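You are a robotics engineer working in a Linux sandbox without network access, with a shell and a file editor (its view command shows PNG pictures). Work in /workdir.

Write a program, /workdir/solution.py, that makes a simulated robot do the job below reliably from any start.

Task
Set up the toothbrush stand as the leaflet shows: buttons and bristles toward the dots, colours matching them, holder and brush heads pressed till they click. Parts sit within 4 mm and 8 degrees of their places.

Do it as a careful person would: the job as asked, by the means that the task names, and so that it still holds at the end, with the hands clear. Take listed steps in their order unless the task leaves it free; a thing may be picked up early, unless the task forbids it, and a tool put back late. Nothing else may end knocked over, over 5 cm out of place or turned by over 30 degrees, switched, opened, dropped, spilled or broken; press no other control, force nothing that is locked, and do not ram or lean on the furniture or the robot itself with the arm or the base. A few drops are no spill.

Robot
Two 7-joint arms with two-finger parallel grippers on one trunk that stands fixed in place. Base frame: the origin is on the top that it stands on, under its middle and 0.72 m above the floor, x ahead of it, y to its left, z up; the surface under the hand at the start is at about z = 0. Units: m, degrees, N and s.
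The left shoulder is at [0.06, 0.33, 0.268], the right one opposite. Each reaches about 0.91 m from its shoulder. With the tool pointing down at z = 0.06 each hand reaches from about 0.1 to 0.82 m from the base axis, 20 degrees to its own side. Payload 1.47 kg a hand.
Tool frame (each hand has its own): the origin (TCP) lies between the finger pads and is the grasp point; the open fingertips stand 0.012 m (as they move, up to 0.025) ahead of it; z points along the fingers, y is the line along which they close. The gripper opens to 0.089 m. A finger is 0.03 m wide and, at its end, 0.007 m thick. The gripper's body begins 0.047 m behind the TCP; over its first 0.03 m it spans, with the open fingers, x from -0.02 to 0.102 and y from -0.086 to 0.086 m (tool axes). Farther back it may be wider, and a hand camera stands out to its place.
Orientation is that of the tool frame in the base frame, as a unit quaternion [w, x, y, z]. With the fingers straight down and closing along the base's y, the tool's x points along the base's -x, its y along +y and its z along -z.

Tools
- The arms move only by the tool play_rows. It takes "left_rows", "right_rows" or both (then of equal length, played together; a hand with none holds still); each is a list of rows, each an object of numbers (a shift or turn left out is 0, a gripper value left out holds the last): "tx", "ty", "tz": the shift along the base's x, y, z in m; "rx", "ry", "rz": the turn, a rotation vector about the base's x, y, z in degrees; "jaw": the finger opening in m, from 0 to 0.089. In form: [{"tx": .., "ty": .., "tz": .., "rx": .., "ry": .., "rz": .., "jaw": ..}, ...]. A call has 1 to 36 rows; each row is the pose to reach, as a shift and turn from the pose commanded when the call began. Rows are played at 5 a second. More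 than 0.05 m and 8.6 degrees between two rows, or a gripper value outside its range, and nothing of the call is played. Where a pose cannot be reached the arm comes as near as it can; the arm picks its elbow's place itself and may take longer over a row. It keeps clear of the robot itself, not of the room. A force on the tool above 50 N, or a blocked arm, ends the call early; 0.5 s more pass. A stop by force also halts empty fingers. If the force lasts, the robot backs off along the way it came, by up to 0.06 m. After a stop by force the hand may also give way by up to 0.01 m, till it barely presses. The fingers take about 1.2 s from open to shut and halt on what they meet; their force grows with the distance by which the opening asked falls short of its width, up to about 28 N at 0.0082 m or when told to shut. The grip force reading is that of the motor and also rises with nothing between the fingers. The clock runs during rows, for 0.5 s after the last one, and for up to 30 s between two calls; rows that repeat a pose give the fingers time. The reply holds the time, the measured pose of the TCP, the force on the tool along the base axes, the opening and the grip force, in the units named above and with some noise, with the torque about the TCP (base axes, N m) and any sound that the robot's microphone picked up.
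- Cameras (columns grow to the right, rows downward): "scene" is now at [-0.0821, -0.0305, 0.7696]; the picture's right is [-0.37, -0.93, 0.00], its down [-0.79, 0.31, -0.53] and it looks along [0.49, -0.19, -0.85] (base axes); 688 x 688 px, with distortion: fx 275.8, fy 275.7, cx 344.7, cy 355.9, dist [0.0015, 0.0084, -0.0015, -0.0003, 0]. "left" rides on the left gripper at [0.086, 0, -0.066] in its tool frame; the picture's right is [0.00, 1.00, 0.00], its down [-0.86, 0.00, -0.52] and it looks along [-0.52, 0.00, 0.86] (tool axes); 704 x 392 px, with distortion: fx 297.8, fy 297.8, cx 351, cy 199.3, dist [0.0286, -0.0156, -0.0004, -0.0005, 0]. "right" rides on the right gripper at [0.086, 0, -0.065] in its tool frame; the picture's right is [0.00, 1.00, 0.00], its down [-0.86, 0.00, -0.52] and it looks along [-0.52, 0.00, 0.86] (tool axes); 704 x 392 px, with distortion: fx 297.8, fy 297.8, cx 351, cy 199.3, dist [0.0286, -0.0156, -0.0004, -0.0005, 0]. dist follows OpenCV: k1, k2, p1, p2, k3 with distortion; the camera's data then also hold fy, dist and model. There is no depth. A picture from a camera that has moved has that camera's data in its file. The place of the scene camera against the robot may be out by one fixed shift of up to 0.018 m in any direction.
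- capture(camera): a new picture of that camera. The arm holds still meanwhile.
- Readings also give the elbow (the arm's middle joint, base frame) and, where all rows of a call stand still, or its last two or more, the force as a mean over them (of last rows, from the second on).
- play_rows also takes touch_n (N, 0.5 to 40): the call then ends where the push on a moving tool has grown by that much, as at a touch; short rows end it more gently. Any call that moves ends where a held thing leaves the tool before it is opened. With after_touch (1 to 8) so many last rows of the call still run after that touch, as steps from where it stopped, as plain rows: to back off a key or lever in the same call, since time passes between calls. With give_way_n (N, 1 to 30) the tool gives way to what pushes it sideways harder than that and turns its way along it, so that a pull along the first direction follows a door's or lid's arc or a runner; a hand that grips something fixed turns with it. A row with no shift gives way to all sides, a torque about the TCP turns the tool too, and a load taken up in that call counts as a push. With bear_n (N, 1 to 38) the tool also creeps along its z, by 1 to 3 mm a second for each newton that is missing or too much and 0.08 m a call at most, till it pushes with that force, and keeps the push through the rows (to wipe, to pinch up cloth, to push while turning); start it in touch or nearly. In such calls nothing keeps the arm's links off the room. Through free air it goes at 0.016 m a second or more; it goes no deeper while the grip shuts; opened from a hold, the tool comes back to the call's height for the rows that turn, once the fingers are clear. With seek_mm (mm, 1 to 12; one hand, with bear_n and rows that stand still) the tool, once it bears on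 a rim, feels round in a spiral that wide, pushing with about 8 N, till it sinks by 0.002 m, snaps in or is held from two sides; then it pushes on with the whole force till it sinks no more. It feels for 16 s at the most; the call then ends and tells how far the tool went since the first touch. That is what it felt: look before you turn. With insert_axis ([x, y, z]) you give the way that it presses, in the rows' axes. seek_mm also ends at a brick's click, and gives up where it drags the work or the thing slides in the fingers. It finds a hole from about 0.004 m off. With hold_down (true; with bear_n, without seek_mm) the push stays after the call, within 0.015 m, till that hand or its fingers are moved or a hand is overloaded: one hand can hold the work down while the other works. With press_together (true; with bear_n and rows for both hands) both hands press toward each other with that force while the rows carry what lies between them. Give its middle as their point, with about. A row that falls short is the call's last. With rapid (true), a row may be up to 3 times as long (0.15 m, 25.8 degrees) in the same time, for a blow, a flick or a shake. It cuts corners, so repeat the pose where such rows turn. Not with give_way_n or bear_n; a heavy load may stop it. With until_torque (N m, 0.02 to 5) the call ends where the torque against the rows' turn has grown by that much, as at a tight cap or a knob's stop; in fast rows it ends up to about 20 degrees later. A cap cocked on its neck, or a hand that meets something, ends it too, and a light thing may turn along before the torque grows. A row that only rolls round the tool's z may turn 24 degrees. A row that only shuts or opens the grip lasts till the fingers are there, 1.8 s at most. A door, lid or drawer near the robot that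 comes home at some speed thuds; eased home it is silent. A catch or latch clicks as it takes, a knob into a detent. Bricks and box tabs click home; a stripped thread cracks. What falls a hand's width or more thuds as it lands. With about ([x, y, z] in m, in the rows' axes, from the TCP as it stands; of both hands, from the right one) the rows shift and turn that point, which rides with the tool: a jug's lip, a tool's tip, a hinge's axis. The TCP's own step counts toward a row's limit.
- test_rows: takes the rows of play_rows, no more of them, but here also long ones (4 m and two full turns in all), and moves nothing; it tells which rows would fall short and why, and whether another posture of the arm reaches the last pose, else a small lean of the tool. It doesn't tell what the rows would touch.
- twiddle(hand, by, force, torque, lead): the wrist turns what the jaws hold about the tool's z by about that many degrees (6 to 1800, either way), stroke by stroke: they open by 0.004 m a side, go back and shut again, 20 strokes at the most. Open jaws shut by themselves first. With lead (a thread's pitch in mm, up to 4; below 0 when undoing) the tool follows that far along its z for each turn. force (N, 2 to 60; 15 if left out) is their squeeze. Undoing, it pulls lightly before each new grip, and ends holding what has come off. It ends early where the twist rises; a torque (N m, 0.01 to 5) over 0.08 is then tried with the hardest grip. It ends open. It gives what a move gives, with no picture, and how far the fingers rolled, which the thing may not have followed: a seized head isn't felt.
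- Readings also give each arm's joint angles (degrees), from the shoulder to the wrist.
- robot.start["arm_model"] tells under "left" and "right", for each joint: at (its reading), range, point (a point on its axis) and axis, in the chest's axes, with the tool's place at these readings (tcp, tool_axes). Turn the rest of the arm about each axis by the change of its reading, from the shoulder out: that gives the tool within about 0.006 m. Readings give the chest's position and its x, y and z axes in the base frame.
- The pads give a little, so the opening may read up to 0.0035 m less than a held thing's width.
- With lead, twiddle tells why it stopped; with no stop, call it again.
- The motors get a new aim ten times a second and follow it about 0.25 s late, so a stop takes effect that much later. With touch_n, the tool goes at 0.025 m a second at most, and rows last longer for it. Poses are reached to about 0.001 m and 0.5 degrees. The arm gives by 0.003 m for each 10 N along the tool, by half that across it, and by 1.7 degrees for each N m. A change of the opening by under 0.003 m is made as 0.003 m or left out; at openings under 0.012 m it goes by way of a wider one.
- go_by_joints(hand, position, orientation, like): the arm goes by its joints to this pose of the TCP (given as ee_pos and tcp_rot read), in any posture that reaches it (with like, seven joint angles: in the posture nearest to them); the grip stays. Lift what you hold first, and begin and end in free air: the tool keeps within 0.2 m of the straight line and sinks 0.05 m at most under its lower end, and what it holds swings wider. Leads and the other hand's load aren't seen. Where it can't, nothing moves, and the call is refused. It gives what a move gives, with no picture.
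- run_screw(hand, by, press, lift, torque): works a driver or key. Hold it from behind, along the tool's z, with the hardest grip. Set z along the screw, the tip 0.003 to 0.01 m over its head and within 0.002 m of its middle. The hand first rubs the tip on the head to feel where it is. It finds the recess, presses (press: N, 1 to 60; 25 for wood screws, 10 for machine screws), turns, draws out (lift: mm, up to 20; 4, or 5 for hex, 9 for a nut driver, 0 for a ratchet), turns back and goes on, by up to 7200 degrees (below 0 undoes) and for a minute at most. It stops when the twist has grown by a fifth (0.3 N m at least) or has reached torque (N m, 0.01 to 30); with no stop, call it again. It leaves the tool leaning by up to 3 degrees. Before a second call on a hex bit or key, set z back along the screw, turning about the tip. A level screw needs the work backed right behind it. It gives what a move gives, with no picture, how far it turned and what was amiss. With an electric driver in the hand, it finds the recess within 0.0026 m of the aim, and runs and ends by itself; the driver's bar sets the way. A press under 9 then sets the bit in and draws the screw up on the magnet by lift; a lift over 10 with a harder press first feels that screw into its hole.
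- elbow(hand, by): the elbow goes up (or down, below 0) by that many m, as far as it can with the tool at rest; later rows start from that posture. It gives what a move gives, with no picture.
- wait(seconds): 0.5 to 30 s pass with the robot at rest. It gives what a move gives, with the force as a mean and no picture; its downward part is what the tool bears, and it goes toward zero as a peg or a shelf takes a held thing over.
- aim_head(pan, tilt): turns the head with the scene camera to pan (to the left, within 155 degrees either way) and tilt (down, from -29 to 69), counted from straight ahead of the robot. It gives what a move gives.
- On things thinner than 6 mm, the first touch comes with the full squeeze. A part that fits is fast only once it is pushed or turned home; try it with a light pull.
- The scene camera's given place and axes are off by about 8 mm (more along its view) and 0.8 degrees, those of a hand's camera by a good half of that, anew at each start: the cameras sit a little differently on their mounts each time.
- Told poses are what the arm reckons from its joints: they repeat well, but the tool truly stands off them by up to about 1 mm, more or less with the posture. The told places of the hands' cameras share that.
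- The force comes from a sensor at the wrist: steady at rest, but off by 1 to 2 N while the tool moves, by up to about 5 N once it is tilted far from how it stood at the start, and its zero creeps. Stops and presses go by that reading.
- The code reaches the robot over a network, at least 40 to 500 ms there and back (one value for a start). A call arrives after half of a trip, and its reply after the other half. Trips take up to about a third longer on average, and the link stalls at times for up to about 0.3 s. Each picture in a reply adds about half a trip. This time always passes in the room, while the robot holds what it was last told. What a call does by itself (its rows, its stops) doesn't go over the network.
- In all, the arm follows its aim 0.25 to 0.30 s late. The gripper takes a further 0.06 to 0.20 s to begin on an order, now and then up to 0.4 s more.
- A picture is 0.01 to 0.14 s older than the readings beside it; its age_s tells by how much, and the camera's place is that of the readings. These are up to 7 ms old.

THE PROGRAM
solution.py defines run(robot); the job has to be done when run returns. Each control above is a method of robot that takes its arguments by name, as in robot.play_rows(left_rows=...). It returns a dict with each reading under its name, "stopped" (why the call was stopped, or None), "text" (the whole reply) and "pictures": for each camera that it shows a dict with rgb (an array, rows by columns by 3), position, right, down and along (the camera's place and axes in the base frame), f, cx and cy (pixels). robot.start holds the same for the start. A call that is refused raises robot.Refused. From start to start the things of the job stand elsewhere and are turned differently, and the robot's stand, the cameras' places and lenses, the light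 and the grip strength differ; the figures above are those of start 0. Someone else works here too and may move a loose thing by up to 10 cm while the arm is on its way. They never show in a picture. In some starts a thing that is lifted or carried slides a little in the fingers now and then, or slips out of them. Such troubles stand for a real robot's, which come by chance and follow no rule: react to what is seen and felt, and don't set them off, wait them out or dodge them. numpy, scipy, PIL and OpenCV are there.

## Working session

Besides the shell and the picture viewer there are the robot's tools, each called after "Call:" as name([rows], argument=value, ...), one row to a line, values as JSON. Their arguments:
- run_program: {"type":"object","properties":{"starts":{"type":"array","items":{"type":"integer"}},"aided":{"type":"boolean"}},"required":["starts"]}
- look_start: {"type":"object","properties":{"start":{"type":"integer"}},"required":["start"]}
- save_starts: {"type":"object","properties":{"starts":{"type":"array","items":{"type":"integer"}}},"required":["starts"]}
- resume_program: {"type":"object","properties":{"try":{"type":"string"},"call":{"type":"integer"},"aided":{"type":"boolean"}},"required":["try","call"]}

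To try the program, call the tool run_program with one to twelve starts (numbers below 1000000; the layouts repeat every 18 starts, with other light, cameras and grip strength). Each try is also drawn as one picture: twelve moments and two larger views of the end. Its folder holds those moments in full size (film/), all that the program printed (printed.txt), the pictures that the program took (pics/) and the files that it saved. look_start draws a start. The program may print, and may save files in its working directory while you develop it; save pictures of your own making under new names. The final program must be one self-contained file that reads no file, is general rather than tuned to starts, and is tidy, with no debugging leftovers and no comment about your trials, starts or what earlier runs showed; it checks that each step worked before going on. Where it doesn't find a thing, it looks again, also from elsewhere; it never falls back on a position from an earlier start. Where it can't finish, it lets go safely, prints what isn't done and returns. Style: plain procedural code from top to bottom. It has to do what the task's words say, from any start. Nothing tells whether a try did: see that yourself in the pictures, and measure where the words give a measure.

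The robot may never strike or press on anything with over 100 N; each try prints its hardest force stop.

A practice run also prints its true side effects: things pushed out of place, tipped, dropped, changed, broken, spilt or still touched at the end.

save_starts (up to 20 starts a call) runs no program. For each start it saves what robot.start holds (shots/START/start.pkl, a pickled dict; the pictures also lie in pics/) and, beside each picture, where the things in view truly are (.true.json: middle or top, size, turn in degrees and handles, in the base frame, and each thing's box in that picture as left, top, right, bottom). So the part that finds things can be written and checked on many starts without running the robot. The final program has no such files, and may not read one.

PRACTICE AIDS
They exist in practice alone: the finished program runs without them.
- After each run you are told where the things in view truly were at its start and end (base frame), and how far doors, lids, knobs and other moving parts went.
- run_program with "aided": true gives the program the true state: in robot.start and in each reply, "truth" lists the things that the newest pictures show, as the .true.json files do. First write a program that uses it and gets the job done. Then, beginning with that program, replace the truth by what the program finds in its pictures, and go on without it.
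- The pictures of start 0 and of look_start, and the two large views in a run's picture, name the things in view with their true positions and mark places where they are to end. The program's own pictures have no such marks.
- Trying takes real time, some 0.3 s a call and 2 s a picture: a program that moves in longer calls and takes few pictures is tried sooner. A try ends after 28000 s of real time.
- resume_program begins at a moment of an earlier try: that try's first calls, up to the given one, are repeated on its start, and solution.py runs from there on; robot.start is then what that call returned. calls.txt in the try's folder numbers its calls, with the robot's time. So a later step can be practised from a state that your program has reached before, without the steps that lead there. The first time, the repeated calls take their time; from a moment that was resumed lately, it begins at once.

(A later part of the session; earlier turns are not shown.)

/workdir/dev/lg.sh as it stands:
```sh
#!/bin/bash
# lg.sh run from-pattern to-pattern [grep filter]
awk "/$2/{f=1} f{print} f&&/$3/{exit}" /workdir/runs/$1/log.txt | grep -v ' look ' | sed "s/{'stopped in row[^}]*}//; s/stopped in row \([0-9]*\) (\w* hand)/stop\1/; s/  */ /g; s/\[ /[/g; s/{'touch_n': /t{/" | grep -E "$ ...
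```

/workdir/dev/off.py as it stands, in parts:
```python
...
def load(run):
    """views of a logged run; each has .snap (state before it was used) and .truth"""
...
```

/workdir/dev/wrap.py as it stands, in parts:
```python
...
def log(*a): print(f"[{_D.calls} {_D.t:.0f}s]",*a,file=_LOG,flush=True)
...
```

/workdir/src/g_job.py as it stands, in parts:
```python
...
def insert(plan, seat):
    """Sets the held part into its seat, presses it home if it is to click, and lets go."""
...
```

View /workdir/runs/015_start3/film.png

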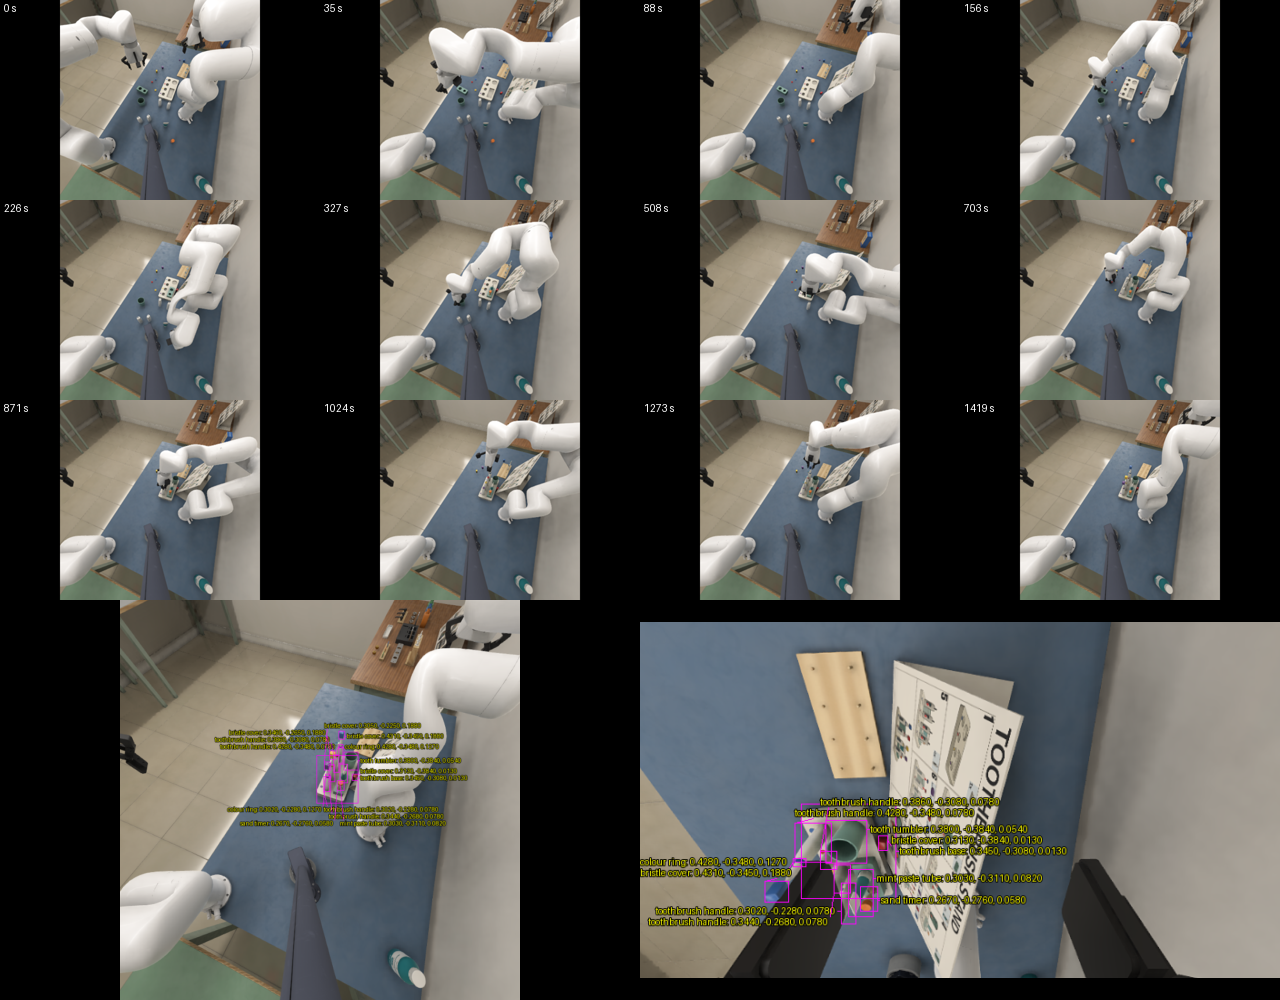

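```bash
cd /workdir && cat > dev/fk.py <<'E'
import pickle,re,numpy as np
from scipy.spatial.transform import Rotation as R
M=pickle.load(open('/workdir/shots/3/start.pkl','rb'))['arm_model']
def fk(h,q):
    m=M[h]; P=np.array(m['point']+[m['tcp']],float); A=np.array(m['axis'],float); T=np.array(m['tool_axes'],float).T
    for k in range(7):
        r=R.from_rotvec(A[k]/np.linalg.norm(A[k])*np.radians(q[k]-m['at'][k])).as_matrix()
        P[k+1:]=(P[k+1:]-P[k])@r.T+P[k]; A[k+1:]=A[k+1:]@r.T; T=r@T
    return P+[0,0,.268],A,T
def swivel(h,q):
    P,A,T=fk(h,q); s,e,w=P[1],P[3],P[4]; u=(w-s)/np.linalg.norm(w-s); side=np.cross([0,0,1],u); side/=np.linalg.norm(side); up=np.cross(u,side)
    return np.degrees(np.arctan2((e-s)@side,(e-s)@up)),P
def moves(run):
    for l in open(f'/workdir/runs/{run}/log.txt'):
        m=re.match(r'\[(\d+) \d+s\]\s+([lr]) n(\d+).*jaw \S+ \[([-\d\s]+)\](.*)',l)
        if m: yield int(m[1]),{'l':'left','r':'right'}[m[2]],[int(x) for x in m[4].split()],m[5]
E
python - <<'E'
import sys; sys.path.insert(0,'/workdir/dev')
from fk import *
np.set_printoptions(precision=3,suppress=True,linewidth=200)
for h in M: print(h,fk(h,[0,0,0,0,0,0,0])[0][[2,3,4,6,7]].tolist().__repr__()[:0],fk(h,[0,0,0,90,0,90,0])[0][[2,3,4,6,7]].round(3).tolist(),M[h]['range'])
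for run,lo,hi in (('015_start3',0,260),('015_start0',395,490)):
  print(run)
  for n,h,q,rest in moves(run):
    if lo<n<hi:
        sw,P=swivel(h,q); d=P[7]-P[1]
        print(n,h[0],f"r{np.hypot(*d[:2]):.2f} b{np.degrees(np.arctan2(d[1],d[0])):.0f} z{P[7][2]:.2f} sw{sw:.0f}",q[:3],q[6],'STOP' if 'stopped in' in rest else '',end=' | ')
  print()
n=np.array([-1,-1])/2**.5
for run,h,q,nn,back in (('3','right',[100,-78,-47,147,-48,102,-61],n,.279),('3','right',[50,-57,-60,133,-47,85,-31],n,.279),('3','right',[29,-49,-49,141,-36,78,-42],n,.279),('0','left',[109,-53,-95,177,19,-30,-87],-n,.293)):
    sw,P=swivel(h,q); print(run,round(sw),'elbow beyond back edge',((P[[2,3]]-P[1])[:,:2]@nn-back).round(3),P[3].round(2))
E
```

```text
left  [[0.06, 0.33, 0.561], [0.113, 0.33, 0.561], [0.455, 0.33, 0.639], [0.531, 0.33, 0.542], [0.531, 0.33, 0.392]] [[-175.0, 175.0], [-116.0, 118.0], [-175.0, 175.0], [-3.0, 181.0], [-175.0, 175.0], [-95.0, 178.0], [-175.0, 175.0]]
right  [[0.06, -0.33, 0.561], [0.113, -0.33, 0.561], [0.455, -0.33, 0.638], [0.531, -0.33, 0.541], [0.531, -0.33, 0.392]] [[-175.0, 175.0], [-116.0, 118.0], [-175.0, 175.0], [-3.0, 181.0], [-175.0, 175.0], [-95.0, 178.0], [-175.0, 175.0]]
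015_start3
2 l r0.25 b-11 z0.42 sw-0 [11, -40, 0] 0  | 7 r r0.50 b0 z0.34 sw-22 [-33, 24, 50] 169  | 10 r r0.40 b35 z0.34 sw9 [-28, -8, 62] 153  | 13 r r0.38 b64 z0.34 sw31 [0, -27, 57] 108  | 16 r r0.38 b60 z0.34 sw22 [31, -34, 26] 22  | 19 r r0.45 b25 z0.34 sw3 [18, -18, 6] -2  | 22 r r0.55 b-4 z0.34 sw1 [3, 6, -8] -1  | 25 r r0.45 b-30 z0.34 sw-6 [-9, -14, -20] -18  | 28 r r0.27 b-14 z0.22 sw19 [-25, -42, 20] 96  | 31 r r0.37 b-0 z0.22 sw1 [0, -30, 2] 20  | 34 r r0.33 b19 z0.23 sw-16 [34, -37, -20] -58  | 37 r r0.22 b16 z0.23 sw-38 [50, -52, -33] -122  | 40 r r0.45 b-38 z0.42 sw-8 [7, -8, -41] -22  | 43 l r0.42 b-65 z0.36 sw-22 [10, -21, 50] 72  | 46 l r0.45 b-70 z0.36 sw13 [3, 10, 77] 160  | 52 l r0.25 b-11 z0.42 sw10 [22, -40, -6] 6  | 56 r r0.45 b37 z0.08 sw1 [44, 9, -7] -1  | 64 r r0.23 b9 z0.11 sw-8 [18, -42, -11] 59  | 78 r r0.20 b73 z0.19 sw-17 [86, -61, -12] -38  | 79 r r0.25 b127 z0.11 sw-15 [147, -37, -23] -122  | 87 r r0.20 b20 z0.23 sw-55 [64, -70, -29] -46  | 105 r r0.20 b97 z0.15 sw13 [87, -57, 11] 21  | 113 r r0.25 b5 z0.19 sw-23 [29, -49, -22] 64  | 129 r r0.39 b54 z0.11 sw-1 [70, -5, -16] 11  | 137 r r0.32 b-10 z0.13 sw-22 [36, -29, -46] 25  | 153 r r0.23 b47 z0.18 sw-19 [65, -51, -17] 12  | 161 r r0.37 b-3 z0.17 sw-30 [62, -31, -60] -24  | 173 r r0.31 b78 z0.17 sw6 [68, -29, 10] 123  | 181 r r0.33 b4 z0.17 sw-24 [47, -32, -41] 67  | 193 r r0.38 b78 z0.18 sw-7 [104, -15, -25] -14  | 201 r r0.29 b13 z0.17 sw-62 [79, -63, -57] -81  | 215 r r0.18 b44 z0.22 sw4 [41, -68, 2] 72  | 220 r r0.18 b16 z0.23 sw18 [24, -68, 9] 94  | 223 r r0.27 b37 z0.23 sw-17 [54, -58, -12] 29  | 226 r r0.23 b66 z0.22 sw-48 [89, -70, -28] -34  | 239 r r0.26 b23 z0.23 sw-82 [100, -78, -47] -61 STOP | 243 r r0.37 b46 z0.14 sw-21 [108, -23, -60] 20  | 251 r r0.35 b33 z0.23 sw-13 [73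, -23, -28] 121  | 254 r r0.45 b42 z0.22 sw-14 [93, -17, -46] 35  | 257 r r0.41 b58 z0.22 sw-38 [121, -37, -61] -42  | 
015_start0
409 r r0.37 b73 z0.11 sw6 [35, -9, 39] 24  | 413 r r0.35 b59 z0.22 sw29 [12, -32, 49] 89  | 416 r r0.46 b69 z0.22 sw9 [33, -14, 36] 12  | 419 r r0.41 b84 z0.23 sw6 [56, -16, 20] -79  | 424 r r0.38 b73 z0.12 sw15 [28, -19, 50] 18  | 432 r r0.30 b22 z0.23 sw-13 [39, -30, -21] -115  | 447 r r0.49 b-34 z0.42 sw5 [-2, 6, -35] -8  | 454 l r0.35 b-38 z0.07 sw55 [109, -53, -95] -87 STOP | 458 l r0.25 b-10 z0.42 sw-0 [10, -40, 0] 1  | 460 r r0.56 b67 z0.23 sw-4 [48, 13, 16] -71  | 464 r r0.45 b64 z0.23 sw-3 [39, 7, 22] -150  | 467 r r0.60 b61 z0.22 sw-3 [50, 17, 11] -24  | 472 r r0.59 b57 z0.41 sw-3 [52, 17, 8] -24 STOP | 476 r r0.60 b60 z0.43 sw-4 [56, 24, 8] -11 STOP | 479 r r0.51 b63 z0.23 sw-12 [34, 22, 31] -141  | 481 r r0.67 b62 z0.22 sw-6 [52, 30, 11] -23  | 484 r r0.66 b60 z0.37 sw-34 [33, 39, 49] -12 STOP | 
3 -82 elbow beyond back edge [-0.115 -0.15 ] [ 0.15 -0.6   0.36]
3 -62 elbow beyond back edge [-0.034 -0.052] [-0.05 -0.54  0.45]
3 -47 elbow beyond back edge [-0.066 -0.077] [-0.09 -0.46  0.49]
0 55 elbow beyond back edge [-0.083 -0.057] [0.19 0.54 0.44]
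```

```bash
cd /workdir && python - <<'E'
import sys,glob; sys.path.insert(0,'/workdir/dev')
from fk import *
rows=[]
for run in ('015_start3','015_start0','015_start5','014_start13','014_start14','015_start2','015_start4','014_start1'):
    s=int(run.split('start')[1]); near={3:('right',-135)}.get(s,('left',45) if s in(0,5,13,14) else ('right',-45))
    n=np.array([np.cos(np.radians(near[1])),np.sin(np.radians(near[1])),0])
    for c,h,q,rest in moves(run):
        if h==near[0]:
            P,A,T=fk(h,q); sw,_=swivel(h,q)
            rows.append(((P[3]-P[1])@n,A[3]@n,(P[2]-P[1])@n,P[3][2],sw,run,c,'STOP' if 'leant' in rest else ''))
P,A,T=fk('right',[41,-68,2,150,0,80,0]); n=np.array([-1,-1,0])/2**.5; rows.append(((P[3]-P[1])@n,A[3]@n,(P[2]-P[1])@n,P[3][2],4,'x',216,'STOP'))
rows.sort(key=lambda r:-(r[0]+.1*abs(r[1])))
for r in rows[:26]+[r for r in rows[26:] if r[-1]]: print(f"elbow {r[0]:.3f} axis {r[1]:.2f} P2 {r[2]:.3f} z{r[3]:.2f} sw{r[4]:.0f}",*r[5:])
E
grep -E "^\[(454|472|484|409) " runs/015_start0/log.txt | cut -c1-420 | head; dev/lg.sh 015_start0 "\[444 " "\[455 " . 200
```

```text
elbow 0.236 axis 0.50 P2 0.210 z0.44 sw55 015_start0 454 STOP
elbow 0.227 axis -0.43 P2 0.245 z0.45 sw-62 015_start3 418 STOP
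elbow 0.202 axis -0.66 P2 0.213 z0.49 sw-47 015_start3 471 STOP
elbow 0.233 axis -0.30 P2 0.254 z0.43 sw18 015_start3 220 
elbow 0.222 axis -0.38 P2 0.244 z0.41 sw-66 015_start3 388 
elbow 0.251 axis -0.06 P2 0.271 z0.43 sw4 015_start3 215 
elbow 0.251 axis -0.06 P2 0.271 z0.43 sw4 x 216 STOP
elbow 0.237 axis 0.13 P2 0.260 z0.41 sw-55 015_start3 87 STOP
elbow 0.203 axis -0.40 P2 0.228 z0.41 sw-65 015_start3 410 
elbow 0.168 axis 0.73 P2 0.183 z0.47 sw13 015_start3 105 STOP
elbow 0.187 axis -0.49 P2 0.213 z0.50 sw-23 015_start3 113 
elbow 0.200 axis -0.26 P2 0.230 z0.48 sw-38 015_start3 37 
elbow 0.167 axis 0.57 P2 0.193 z0.46 sw-17 015_start3 78 
elbow 0.217 axis 0.04 P2 0.245 z0.47 sw-17 015_start3 223 
elbow 0.169 axis 0.50 P2 0.198 z0.41 sw-48 015_start3 226 
elbow 0.187 axis -0.32 P2 0.218 z0.50 sw-33 015_start3 611 
elbow 0.145 axis -0.57 P2 0.175 z0.52 sw-8 015_start3 64 
elbow 0.129 axis -0.72 P2 0.153 z0.47 sw-42 015_start3 463 
elbow 0.179 axis 0.15 P2 0.214 z0.49 sw-19 015_start3 153 
elbow 0.177 axis -0.15 P2 0.213 z0.48 sw-44 015_start3 330 
elbow 0.162 axis -0.29 P2 0.198 z0.50 sw-43 015_start3 310 
elbow 0.185 axis -0.03 P2 0.220 z0.47 sw-42 015_start3 374 
elbow 0.115 axis -0.73 P2 0.140 z0.54 sw-22 015_start3 137 
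elbow 0.156 axis -0.31 P2 0.192 z0.51 sw-39 015_start3 449 
elbow 0.148 axis -0.39 P2 0.184 z0.50 sw-44 015_start3 290 
elbow 0.134 axis -0.50 P2 0.168 z0.53 sw-11 015_start3 608 
elbow 0.129 axis 0.47 P2 0.164 z0.36 sw-82 015_start3 239 STOP
elbow 0.009 axis -0.60 P2 0.050 z0.37 sw-49 015_start3 346 STOP
elbow -0.049 axis 0.97 P2 -0.037 z0.53 sw-15 015_start3 79 STOP
[409 780s]   r n23  [171.   26.7 112.3] F [0.2, -1.1, 0.6] jaw 24.8/0.0 [ 35  -9  39 146   7  42  24]  
[409 780s] TROUBLE in travel : the right hand was stopped on its way
[409 780s] RECOVER
[454 865s]   l n26  [338.1 115.1  71. ] F [-0.5, -0.7, -1.2] jaw 34.1/0.0 [109 -53 -95 177  19 -30 -87] stopped in row 25 (left hand): the arm was blocked (forearm on something outside); the commanded pose is now the measured one {'the left forearm leant on something, up to 175 N': '', 'hardest press of base, trunk or arm so far': '172 N', 'stops so far': 1}
[454 865s] TROUBLE in travel : the left hand was stopped on its way
[454 865s] RECOVER
[472 901s]   r n36  [374.4 172.  410.6] F [-0.2, 0.3, 0.4] jaw 88.7/0.0 [ 52  17   8  69  -5  84 -24] stopped in row 10 (left hand): the force on the tool passed its limit at 58 N (the readings are from after the stop) (hand on the other arm); the commanded pose is now the measured one {'hardest press of base, trunk or arm so far': '172 N', 'stops so far': '2, the hardest at 58 N'}
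[472 901s] TROUBLE in travel : the right hand was stopped on its way
[472 901s] RECOVER
[484 924s]   r n36  [386.6 244.  373.4] F [0.3, -0.8, 0.8] jaw 88.7/0.0 [ 33  39  49  52 -24  86 -12] stopped in row 6 (right hand): the force on the tool passed its limit at 50 N (the readings are from after the stop); the commanded pose is now the measured one {'hardest press of base, trunk or arm so far': '172 N', 'stops so far': '4, the hardest at 58 N'}
[444 845s] fit head s0.77 d[-0.1 0.8 -0.5] r[-0.2 -0. -0. ] at [345.6 -218.9 131.3] y45.3 t0.3
[444 845s] SET head [87. -28. 131.8] y0.0 t0.3
[445 845s] test (row 13: the arm would meet the other arm; short by 0.025 m and 3.0 degrees; another posture of the arm reaches the last pose)
[445 845s] PLAN blue cover 2 None
[447 853s] r n27 [469.4 -601.1 419.1] F [0.1, -0.2, 0.1] jaw 24.8/0.1 [-2 6 -35 79 4 95 -8] 
[448 855s] r n7 [464. -624.5 419.6] F [0.0, -0.3, 0.1] jaw 24.8/0.1 
[448 855s] PLAN blue cover 1 None
[448 855s] RELAY? blue cover [341.8 105.5 0. ] y113.5 t0.0
[449 855s] test (row 27: the arm would meet the other arm; short by 0.038 m and 0.0 degrees; another posture of the arm reaches the last pose)
[450 855s] test (row 22: the arm would meet the other arm; short by 0.013 m and 1.0 degrees; another posture of the arm reaches the last pose)
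[450 855s] PLAN blue cover 58 None
[452 855s] PLAN blue cover 44 left w20 cost10.6 pick[35.3 -37.9 3.4 151.5 -48. ] place[28.5 -41.2 3.4 97.5 -48. ]
[452 855s] cpu 2
[452 855s] TAKE blue cover [341.8 105.5 0. ] y113.5 t0.0
[454 865s] l n26 [338.1 115.1 71. ] F [-0.5, -0.7, -1.2] jaw 34.1/0.0 [109 -53 -95 177 19 -30 -87] stop25: the arm was blocked (forearm on something outside); the commanded pose is now the measured on
[454 865s] TROUBLE in travel : the left hand was stopped on its way
[454 865s] RECOVER
[455 866s] l n2 [337.1 114.8 71.5] F [-0.7, 0.2, -1.7] jaw 48.0/0.2 {'the left forearm leant on something, up to 19 N': '', 'hardest press of base, trunk or arm so far': '172 N', 'stops so far': 1}
```

```bash
cd /workdir && wc -l src/*.py && ls dev tmp runs | head -150
```

```text
   73 src/a_head.py
  131 src/b_shapes.py
  362 src/c_vision.py
  234 src/d_motion.py
  189 src/e_find.py
  240 src/f_plan.py
  278 src/g_job.py
 1507 total
dev:
ba.py
base.py
build.sh
cal8.py
col.py
data.py
fk.py
geo.py
ins.py
lg.sh
mont.py
mot.py
moved.py
off.py
show.py
side.py
wrap.py

runs:
002_start1
003_start1
004_start1
005_start1
006_start19
007_start1
007_start2
007_start4
007_start6
008_start18
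008_start20
008_start21
008_start23
008_start26
008_start29
008_start31
008_start35
009_start26
010_start19
011_start1
011_start14
012_start1
012_start14
013_start1
013_start14
014_start1
014_start13
014_start14
014_start9
015_start0
015_start2
015_start3
015_start4
015_start5
015_start6
015_start7

tmp:
a.png
b.png
bench.py
c9.py
c_vision_old.py
cal8.pkl
det.py
det20.pkl
det21.pkl
det23.pkl
det26.pkl
fs.py
log.txt
m0.png
m1.png
o1
o1.txt
o2
o2.txt
s1.pkl
src_014
t.py
t1.py
t10.py
t11.py
t12.py
t13.py
t14.py
t2.py
t3.py
t4.py
t5.py
t6.py
t7.py
t8.py
t9.py
```

```bash
cd /workdir && cat src/a_head.py src/b_shapes.py src/d_motion.py
```

```text
"""Sets up the toothbrush stand: holder, tube, timer, tumbler, handles, rings, heads, covers.

Lengths are in metres (shapes are written in millimetres), angles in degrees.
A pose is a pair (position, rotation matrix) in the robot's base frame.
"""
import cv2
import numpy as np
from scipy.spatial import ConvexHull, cKDTree
from scipy.spatial.transform import Rotation


class Record:
    """A bundle of named values."""

    def __init__(self, **values):
        self.__dict__.update(values)


class Trouble(Exception):
    """A step did not work out."""


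HANDS = ("left", "right")
state = Record()

# ---------------------------------------------------------------- geometry

UP = np.array([0.0, 0.0, 1.0])
LEVEL = np.eye(3)
STANDING = (np.zeros(3), LEVEL)


def turn(axis, degrees):
    return Rotation.from_euler(axis, degrees, degrees=True).as_matrix()


def mm(*values):
    return np.array(values, float) / 1000


def put(pose, points):
    """Points given in the frame of a pose, in the frame that the pose is given in."""
    return points @ pose[1].T + pose[0]


def chain(a, b):
    return put(a, b[0]), a[1] @ b[1]


def invert(pose):
    return -pose[1].T @ pose[0], pose[1].T


def shifted(pose, shift):
    return pose[0] + shift, pose[1]


def nudged(pose, step):
    """The pose after a shift and a turn (radians) that are given in its own axes."""
    return chain(pose, (step[:3], Rotation.from_rotvec(step[3:]).as_matrix()))


def angle_between(a, b):
    return np.degrees(Rotation.from_matrix(a @ b.T).magnitude())


def heading(vector):
    return np.degrees(np.arctan2(vector[1], vector[0]))


def distance(a, b):
    return float(np.linalg.norm(a - b))

# ---------------------------------------------------------------- the things and their shapes

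def rounded(z, a, b, r, x=0, y=0, bulge=1):
    """A level outline from its height, half width, half depth, corner radius and middle, in mm."""
    rise = np.sin(np.radians(np.linspace(0, 90, 7))) ** (1 / bulge)
    u, v = a - min(r, a) * (1 - rise[::-1]), b - min(r, b) * (1 - rise)
    return np.c_[np.r_[u, -u[::-1], -u, u[::-1]] + x, np.r_[v, v[::-1], -v, -v[::-1]] + y, np.full(28, z)] / 1000


def solid(colours, *sections):
    """A convex piece that is spanned by level outlines."""
    points = np.vstack([rounded(*section) for section in sections])
    planes = np.unique(ConvexHull(points).equations.round(6), axis=0)
    return Record(colours=colours, points=points, planes=planes, facing=None)


def round_solid(colours, *sections):
    """A turned piece from heights and radii."""
    return solid(colours, *[(z, r, r, r) for z, r in sections])


def mark(colours, section, facing=LEVEL):
    """A flat patch, or the mouth of a hole, that shows from one side only."""
    return Record(colours=colours, points=rounded(*section) @ facing.T, facing=facing[:, 2])


def disc(colours, z, r, x=0, y=0):
    return mark(colours, (z, r, r, r, x, y))


def solids(shape):
    return [piece for piece in shape if piece.facing is None]


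def outside_by(piece, points):
    """About how far points lie outside of a piece; negative within it."""
    return (points @ piece.planes[:, :3].T + piece.planes[:, 3]).max(-1)


def corners(thing):
    return np.vstack([piece.points for piece in solids(thing.shape)])


DOTS = {"blue": -87, "red": -29, "yellow": 29, "purple": 87}        # each dot's place along the row

SHAPES = {
    "base": [solid("white", (0, 125, 66, 12.8), (26, 125, 66, 12.8)),
             disc("hollow", 26, 25.6, -78, 31), mark("hollow", (26, 53, 23.5, 4.8, 50, 31))]
    + [mark("hollow", (26, 15, 12.5, 8.3, x, -28)) for x in DOTS.values()]
    + [disc(colour, 26, 6.3, x, -53) for colour, x in DOTS.items()],
    "leaflet": [solid("white", (0, 210, 1, 0, 0, -95), (267, 210, 1, 0, 0, 51)),
                solid("", (3, 205, 90, 0), (255, 205, 1, 0, 0, 51))],
    "post": [round_solid("", (0, 52), (75, 52)), solid("", (60, 95, 32, 9, -50), (105, 95, 32, 9, -50)),
             solid("", (105, 35, 25, 9, -45), (700, 40, 25, 9, -70))],
    "pedestal": [round_solid("", (0, 64), (12, 64)), round_solid("", (12, 48), (330, 48)),
                 solid("", (10, 30, 30, 9, -70), (60, 30, 30, 9, -70))],
    "bottle": [round_solid("teal", (0, 29), (30, 29)), round_solid("white", (30, 29), (82, 29)),
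               round_solid("teal", (82, 29), (92, 29), (127, 15)), round_solid("white", (127, 17), (150, 17))],
    "rack": [solid("wood", (0, 104.4, 49.5, 1), (8, 104.4, 49.5, 1))],
    "holder": [solid("green", (0, 52.5, 23, 6), (36, 52.5, 23, 6)),
               disc("hollow", 36, 15.2, -22), disc("hollow", 36, 12.1, 28)],
    "tube": [round_solid("teal", (0, 13.9), (21.9, 14.2)),
             solid("white", (21.9, 13.3, 14.3, 99), (39.6, 14.3, 12.5, 99)),
             solid("teal", (39.6, 14.3, 12.5, 99), (61, 16, 10.1, 99), (84.6, 18, 6.1, 99)),
             solid("white", (84.6, 18, 6.1, 99), (112.3, 20.6, 0.7, 99))],
    "timer": [round_solid("orange", (0, 11.3), (11.8, 11.3)), round_solid("", (11.8, 8), (63.2, 8)),
              round_solid("orange", (63.2, 11.3), (74, 11.3), (75, 10.3))],
    "tumbler": [round_solid("green", (0, 24.3), (74.8, 29.1)), disc("hollow", 74.8, 26)],
    "handle": [solid("white", *[(z, 14.6 * size, 12.1 * size, 99, 0, 0, 1.5)
                                for z, size in ((0, 0.86), (3.5, 1), (76, 1), (101, 0.93), (115, 0.735))]),
               round_solid("any", (115, 2.1), (139.3, 2.1), (140, 1.4)),
               mark("hollow", (12, 6.5, 27, 0, 0, 57), turn("x", 90))],
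    "head": [round_solid("white", (0, 7.45), (14.8, 6.55), (38, 3.35)), round_solid("white", (38, 3.35), (47.5, 2.7)),
             solid("white", (47.5, 5.4, 2.1, 1.2, 0, 1.7), (67, 5.4, 2.1, 1.2, 0, 1.7), (68, 4.6, 1.3, 0.8, 0, 1.7)),
             solid("teal blue white", (49.2, 4.2, 5.2, 0.5, 0, -5.6), (64.9, 4.2, 5.2, 0.5, 0, -5.6))],
}
for hue in DOTS:
    SHAPES[hue + " ring"] = [round_solid(hue, (0, 9.1), (8.1, 9.1)), disc("hollow", 8.1, 3.3)]
    SHAPES[hue + " cover"] = [solid(hue, (0, 8.2, 10.05, 3), (24.5, 8.2, 10.05, 3), (25.4, 7.3, 9.2, 3)),
                              mark("hollow", (0, 7, 8.8, 2), turn("x", 180))]


def new_thing(name, pose):
    return Record(name=name, kind=name.split()[-1], shape=SHAPES[name], pose=pose, host=None, tried=[])


def middle(thing):
    return put(thing.pose, (corners(thing).min(0) + corners(thing).max(0)) / 2)


def resting(name, side):
    """How a thing comes to lie, centred on the origin, when it falls on one of its sides."""
    points = corners(new_thing(name, STANDING))
    centre = (points.min(0) + points.max(0)) / 2
    leans = [turn("y", lean) @ side for lean in np.arange(-12, 12.1, 0.5)]
    axes = min(leans, key=lambda axes: -((points - centre) @ axes[2]).min())
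    return -axes @ centre - UP * ((points - centre) @ axes[2]).min(), axes


def on_side(*rolls):
    return [turn("y", 90) @ turn("z", roll) for roll in rolls]


UPSIDE_DOWN = [turn("y", 180)]
SIDES = {"holder": on_side(90, 270) + UPSIDE_DOWN, "tube": on_side(90), "timer": on_side(0),
         "tumbler": on_side(0) + UPSIDE_DOWN, "handle": on_side(0, 90, 180, 270), "head": on_side(0, 180, 270),
         "ring": on_side(0), "cover": on_side(0, 90) + UPSIDE_DOWN}


def fallen_poses(name):
    return [resting(name, side) for side in SIDES.get(name.split()[-1], [])]


def box_corners(low, high):
    return np.array([[x, y, z] for x in (low[0], high[0]) for y in (low[1], high[1]) for z in (low[2], high[2])])


def fingertip(opening):
    """How far the fingertips stand ahead of the TCP: the fingers ride on a linkage."""
    return np.sqrt(0.055 ** 2 - (opening / 2 - 0.009) ** 2) - 0.030


def finger_boxes(opening):
    """Boxes (low corner, high corner) in the tool frame round both fingers and their links."""
    tip, pad = fingertip(opening), opening / 2
    boxes = []
    for half, outer, start, end in mm((15.5, 7, 17, 0), (15.5, 12.5, 40, 17), (17, 21, 50, 38), (17, 42, 75, 50)):
        boxes.append((np.array([-half, pad, tip - start]), np.array([half, pad + outer, tip - end])))
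        boxes.append((np.array([-half, -pad - outer, tip - start]), np.array([half, -pad, tip - end])))
    return boxes


# ---------------------------------------------------------------- moving the arms

SIDE = {"left": 1, "right": -1}
SHOULDER = {hand: np.array([0.06, 0.33 * SIDE[hand], 0.268]) for hand in HANDS}
WIDE = 0.089
WRIST = 0.25            # from the TCP back to the wrist
REACH = 0.705           # from the shoulder to the wrist


def other_hand(hand):
    return HANDS[1 - HANDS.index(hand)]


def hands_in_order():
    return [state.main, other_hand(state.main)]


def tool(yaw, tilt=0):
    """Fingers down and leaning by tilt toward yaw; the camera is on the other side."""
    return turn("z", yaw) @ turn("y", -tilt) @ np.diag([-1.0, 1.0, -1.0])


def reading(hand):
    w, x, y, z = state.reply[hand + "_tcp_rot"]
    return np.array(state.reply[hand + "_ee_pos"]), Rotation.from_quat([x, y, z, w]).as_matrix()


def opening(hand):
    return state.reply[hand + "_opening"]


def to_polar(hand, pose):
    """Radius and bearing from the shoulder, height, twist of the wrist against the bearing, and tilt."""
    offset = pose[0] - SHOULDER[hand]
    yaw = heading(pose[1][:, 1]) - 90
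    ahead, _, up = turn("z", -yaw) @ pose[1][:, 2]
    return np.array([np.hypot(*offset[:2]), heading(offset), pose[0][2], (yaw - heading(offset)) % 360,
                     heading((-up, ahead))])


def from_polar(hand, radius, bearing, z, twist, tilt):
    return np.r_[SHOULDER[hand][:2] + radius * turn("z", bearing)[:2, 0], z], tool(bearing + twist, tilt)


def wrist_offset(hand, pose):
    return pose[0] - WRIST * pose[1][:, 2] - SHOULDER[hand]


def drawn_in(hand, pose):
    """The pose, brought nearer to the shoulder if the arm is too short for it."""
    wrist = wrist_offset(hand, pose)
    share = np.sqrt(REACH ** 2 - wrist[2] ** 2) / np.hypot(*wrist[:2])
    return shifted(pose, np.r_[wrist[:2], 0] * min(share - 1, 0))


def line(start, goal, step=0.045):
    shift, spin = goal[0] - start[0], Rotation.from_matrix(goal[1] @ start[1].T).as_rotvec()
    count = int(max(np.linalg.norm(shift) / step, np.degrees(np.linalg.norm(spin)) / 8.3)) + 1
    return [(start[0] + shift * k / count, Rotation.from_rotvec(spin * k / count).as_matrix() @ start[1])
            for k in range(1, count + 1)]


def rows_for(hand, poses, longest_turn):
    """Rows for the poses, up to the one that is turned farther than this from the hand's aim."""
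    position, axes = state.aim[hand]
    rows, spin = [], np.zeros(3)
    for p, r in poses:
        short = Rotation.from_matrix(r @ axes.T).as_rotvec(degrees=True)
        spin = min(short, short * (1 - 360 / (np.linalg.norm(short) + 1e-9)), key=lambda way: distance(way, spin))
        if np.linalg.norm(spin) > longest_turn:
            break
        rows.append(dict(zip(("tx", "ty", "tz", "rx", "ry", "rz"), np.r_[p - position, spin].tolist())))
    return rows


def reachable(hand, poses):
    """Asks the robot whether the arm can go through these poses."""
    kept = [poses[k] for k in np.unique(np.linspace(0, len(poses) - 1, 36).round().astype(int))]
    try:
        return "fall short" not in state.robot.test_rows(**{hand + "_rows": rows_for(hand, kept, 290)})["text"]
    except state.robot.Refused:
        return False


def play(hand, poses, jaw=None, **options):
    """Plays one row for each pose; gives whether the hand arrived."""
    while poses:
        rows = [row if jaw is None else dict(row, jaw=float(jaw)) for row in rows_for(hand, poses[:36], 170)]
        last, poses = poses[len(rows) - 1], poses[len(rows):]
        state.reply = state.robot.play_rows(**{hand + "_rows": rows}, **options)
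        state.heard += str(state.reply.get("heard", ""))
        position, axes = reading(hand)
        kept_axes = angle_between(axes, last[1]) < 1.5
        if state.reply["stopped"] or "bear_n" in options or not kept_axes or distance(position, last[0]) > 0.004:
            state.aim[hand] = position, last[1] if kept_axes else axes
            return False
        state.aim[hand] = last
    return True


def move(hand, goal, step=0.045, **options):
    """Goes straight to a pose, by step a row, and comes to rest there."""
    return play(hand, line(state.aim[hand], goal, step) + [goal] * 2, **options)


def rise(hand, height, step=0.01):
    return move(hand, drawn_in(hand, shifted(state.aim[hand], UP * height)), step)


def set_jaw(hand, width):
    play(hand, [state.aim[hand]] * 2, jaw=np.clip(width, 0, WIDE))


def look(hand):
    picture = state.robot.capture(camera=hand)["pictures"][hand]
    return new_view(hand, picture, reading(hand)[0], opening(hand))


# ---------------------------------------------------------------- keeping clear

def surface(shape):
    """Points all over the outside of a shape."""
    found = []
    for piece in solids(shape):
        size = np.ptp(piece.points, axis=0).max()
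        step = np.clip(size / 35, 0.003, 0.012)
        shares = np.linspace(0, 1, int(size / step) + 2)
        weights = np.array([(a, b, 1 - a - b) for a in shares for b in shares if a + b < 1.001])
        points = (weights @ piece.points[ConvexHull(piece.points).simplices]).reshape(-1, 3)
        found.append(points[np.unique((points / step).round() @ [1, 1e3, 1e6], return_index=True)[1]])
    return np.vstack(found)


SURFACES = {name: surface(shape) for name, shape in SHAPES.items()}
SURFACES["leaflet"] *= [1.03, 1.08, 1.03]
BODY_BOXES = [(mm(-24, -56, -80), mm(24, 56, -47)), (mm(-42, -56, -170), mm(42, 56, -80)),
              (mm(66, -24, -100), mm(115, 24, -44)), (mm(30, -18, -145), mm(100, 18, -80)),
              (mm(-60, -60, -320), mm(60, 60, -170))]


def obstacles(leave_out=None):
    return np.vstack([put(thing.pose, SURFACES[thing.name]) for thing in state.things if thing is not leave_out])


def hand_bulk(*openings):
    """A bulk is a list of frames in the tool's frame, each with its boxes."""
    return [(STANDING, np.array(BODY_BOXES + [box for width in openings for box in finger_boxes(width)]))]


def load_bulk(part, grip):
    return [(grip, np.array([(piece.points.min(0), piece.points.max(0)) for piece in solids(part.shape)]))]


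def clearance(points, pose, bulk):
    """The least distance (up to 5 cm) between the points and a bulk that rides with a pose."""
    least = 0.05
    for frame, boxes in bulk:
        local = put(invert(chain(pose, frame)), points)
        local = local[np.all((local > boxes.min((0, 1)) - least) & (local < boxes.max((0, 1)) + least), 1), None]
        gaps = np.maximum(np.maximum(boxes[:, 0] - local, local - boxes[:, 1]), 0)
        least = float(np.sqrt(np.sum(gaps ** 2, -1).min(initial=least ** 2)))
    return least


def lowest(pose, boxes):
    return min(put(pose, box_corners(*box))[:, 2].min() for box in boxes)


def sweep(hand, keys):
    """Poses through polar keys, a row apart."""
    poses = []
    for a, b in zip(keys, keys[1:]):
        radius, bearing, z, twist, tilt = b - a
        length = np.linalg.norm([radius, np.radians(bearing) * max(a[0], b[0]), z])
        count = int(max(length / 0.04, np.hypot(bearing + twist, tilt) / 8)) + 1
        poses += [drawn_in(hand, from_polar(hand, *(a + (b - a) * k / count))) for k in range(1, count + 1)]
    return poses


def route(hand, start, goal, bulk, points, twist=180):
    """A free way up, round the shoulder and down again, as low as may be; twist tells how the wrist is wound."""
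    a, b = to_polar(hand, start), to_polar(hand, goal)
    a[3] += 360 * round((twist - a[3]) / 360)
    floor = max(pose[0][2] + max(0.16 - lowest(chain(pose, frame), boxes), 0)
                for pose in (start, goal) for frame, boxes in bulk)
    for z in np.arange(floor, max(floor, 0.45) + 0.01, 0.03):
        above = [np.r_[key[:2], z, key[3:]] for key in (a, b)]
        ends = sweep(hand, [a, above[0]]), sweep(hand, [above[1], b])
        if min(clearance(points, pose, bulk) for pose in ends[1]) < 0.001:
            return None
        for via in ([], [0.3], [0.2]):
            middle = sweep(hand, [above[0]] + [np.r_[r, key[1:]] for r in via for key in above] + [above[1]])
            if all(clearance(points, pose, bulk) > 0.022 for pose in middle):
                return [start] + ends[0] + ends[0][-1:] + middle + middle[-1:] + ends[1] + [goal]
    return None


def route_from_here(hand, goal, jaw):
    bulk = hand_bulk(opening(hand), jaw) + (load_bulk(state.held, state.grip) if state.held else [])
    twist = 180 + SIDE[hand] * state.reply[hand + "_joint angles"][6]
    return route(hand, state.aim[hand], goal, bulk, obstacles(state.held), twist)


def travel(hand, goal, jaw=None):
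    """Takes the hand, and what it holds, to a pose by a free way."""
    way = route_from_here(hand, goal, opening(hand) if jaw is None else jaw)
    if way is None or not reachable(hand, way):
        raise Trouble("there is no free way for the %s hand" % hand)
    poses = [pose for a, b in zip(way, way[1:]) for pose in line(a, b, 0.049)]
    if not play(hand, poses + [goal] * 3, jaw):
        raise Trouble("the %s hand was stopped on its way" % hand)


def station(hand, radius, outward, z, twist, tilt):
    """A polar pose that is mirrored for the two hands."""
    return from_polar(hand, radius, SIDE[hand] * outward, z, SIDE[hand] * twist, tilt)


def park(hand):
    """Takes an arm up and out of the other's way: the main one along the table, which runs as the leaflet stands."""
    goal = station(hand, 0.25, -10, 0.42, 180, 0)
    for leaflet in [thing for thing in state.things if thing.name == "leaflet" and hand == state.main]:
        along = leaflet.pose[1][:, 0] * np.sign(leaflet.pose[1][0, 0])
        goal = station(hand, 0.5, np.clip(SIDE[hand] * heading(along), 15, 55), 0.42, 180, 0)
    if distance(state.aim[hand][0], goal[0]) > 0.01:
        travel(hand, goal)


def use(hand):
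    """Clears the field for one hand."""
    park(other_hand(hand))
    state.hand = hand
```

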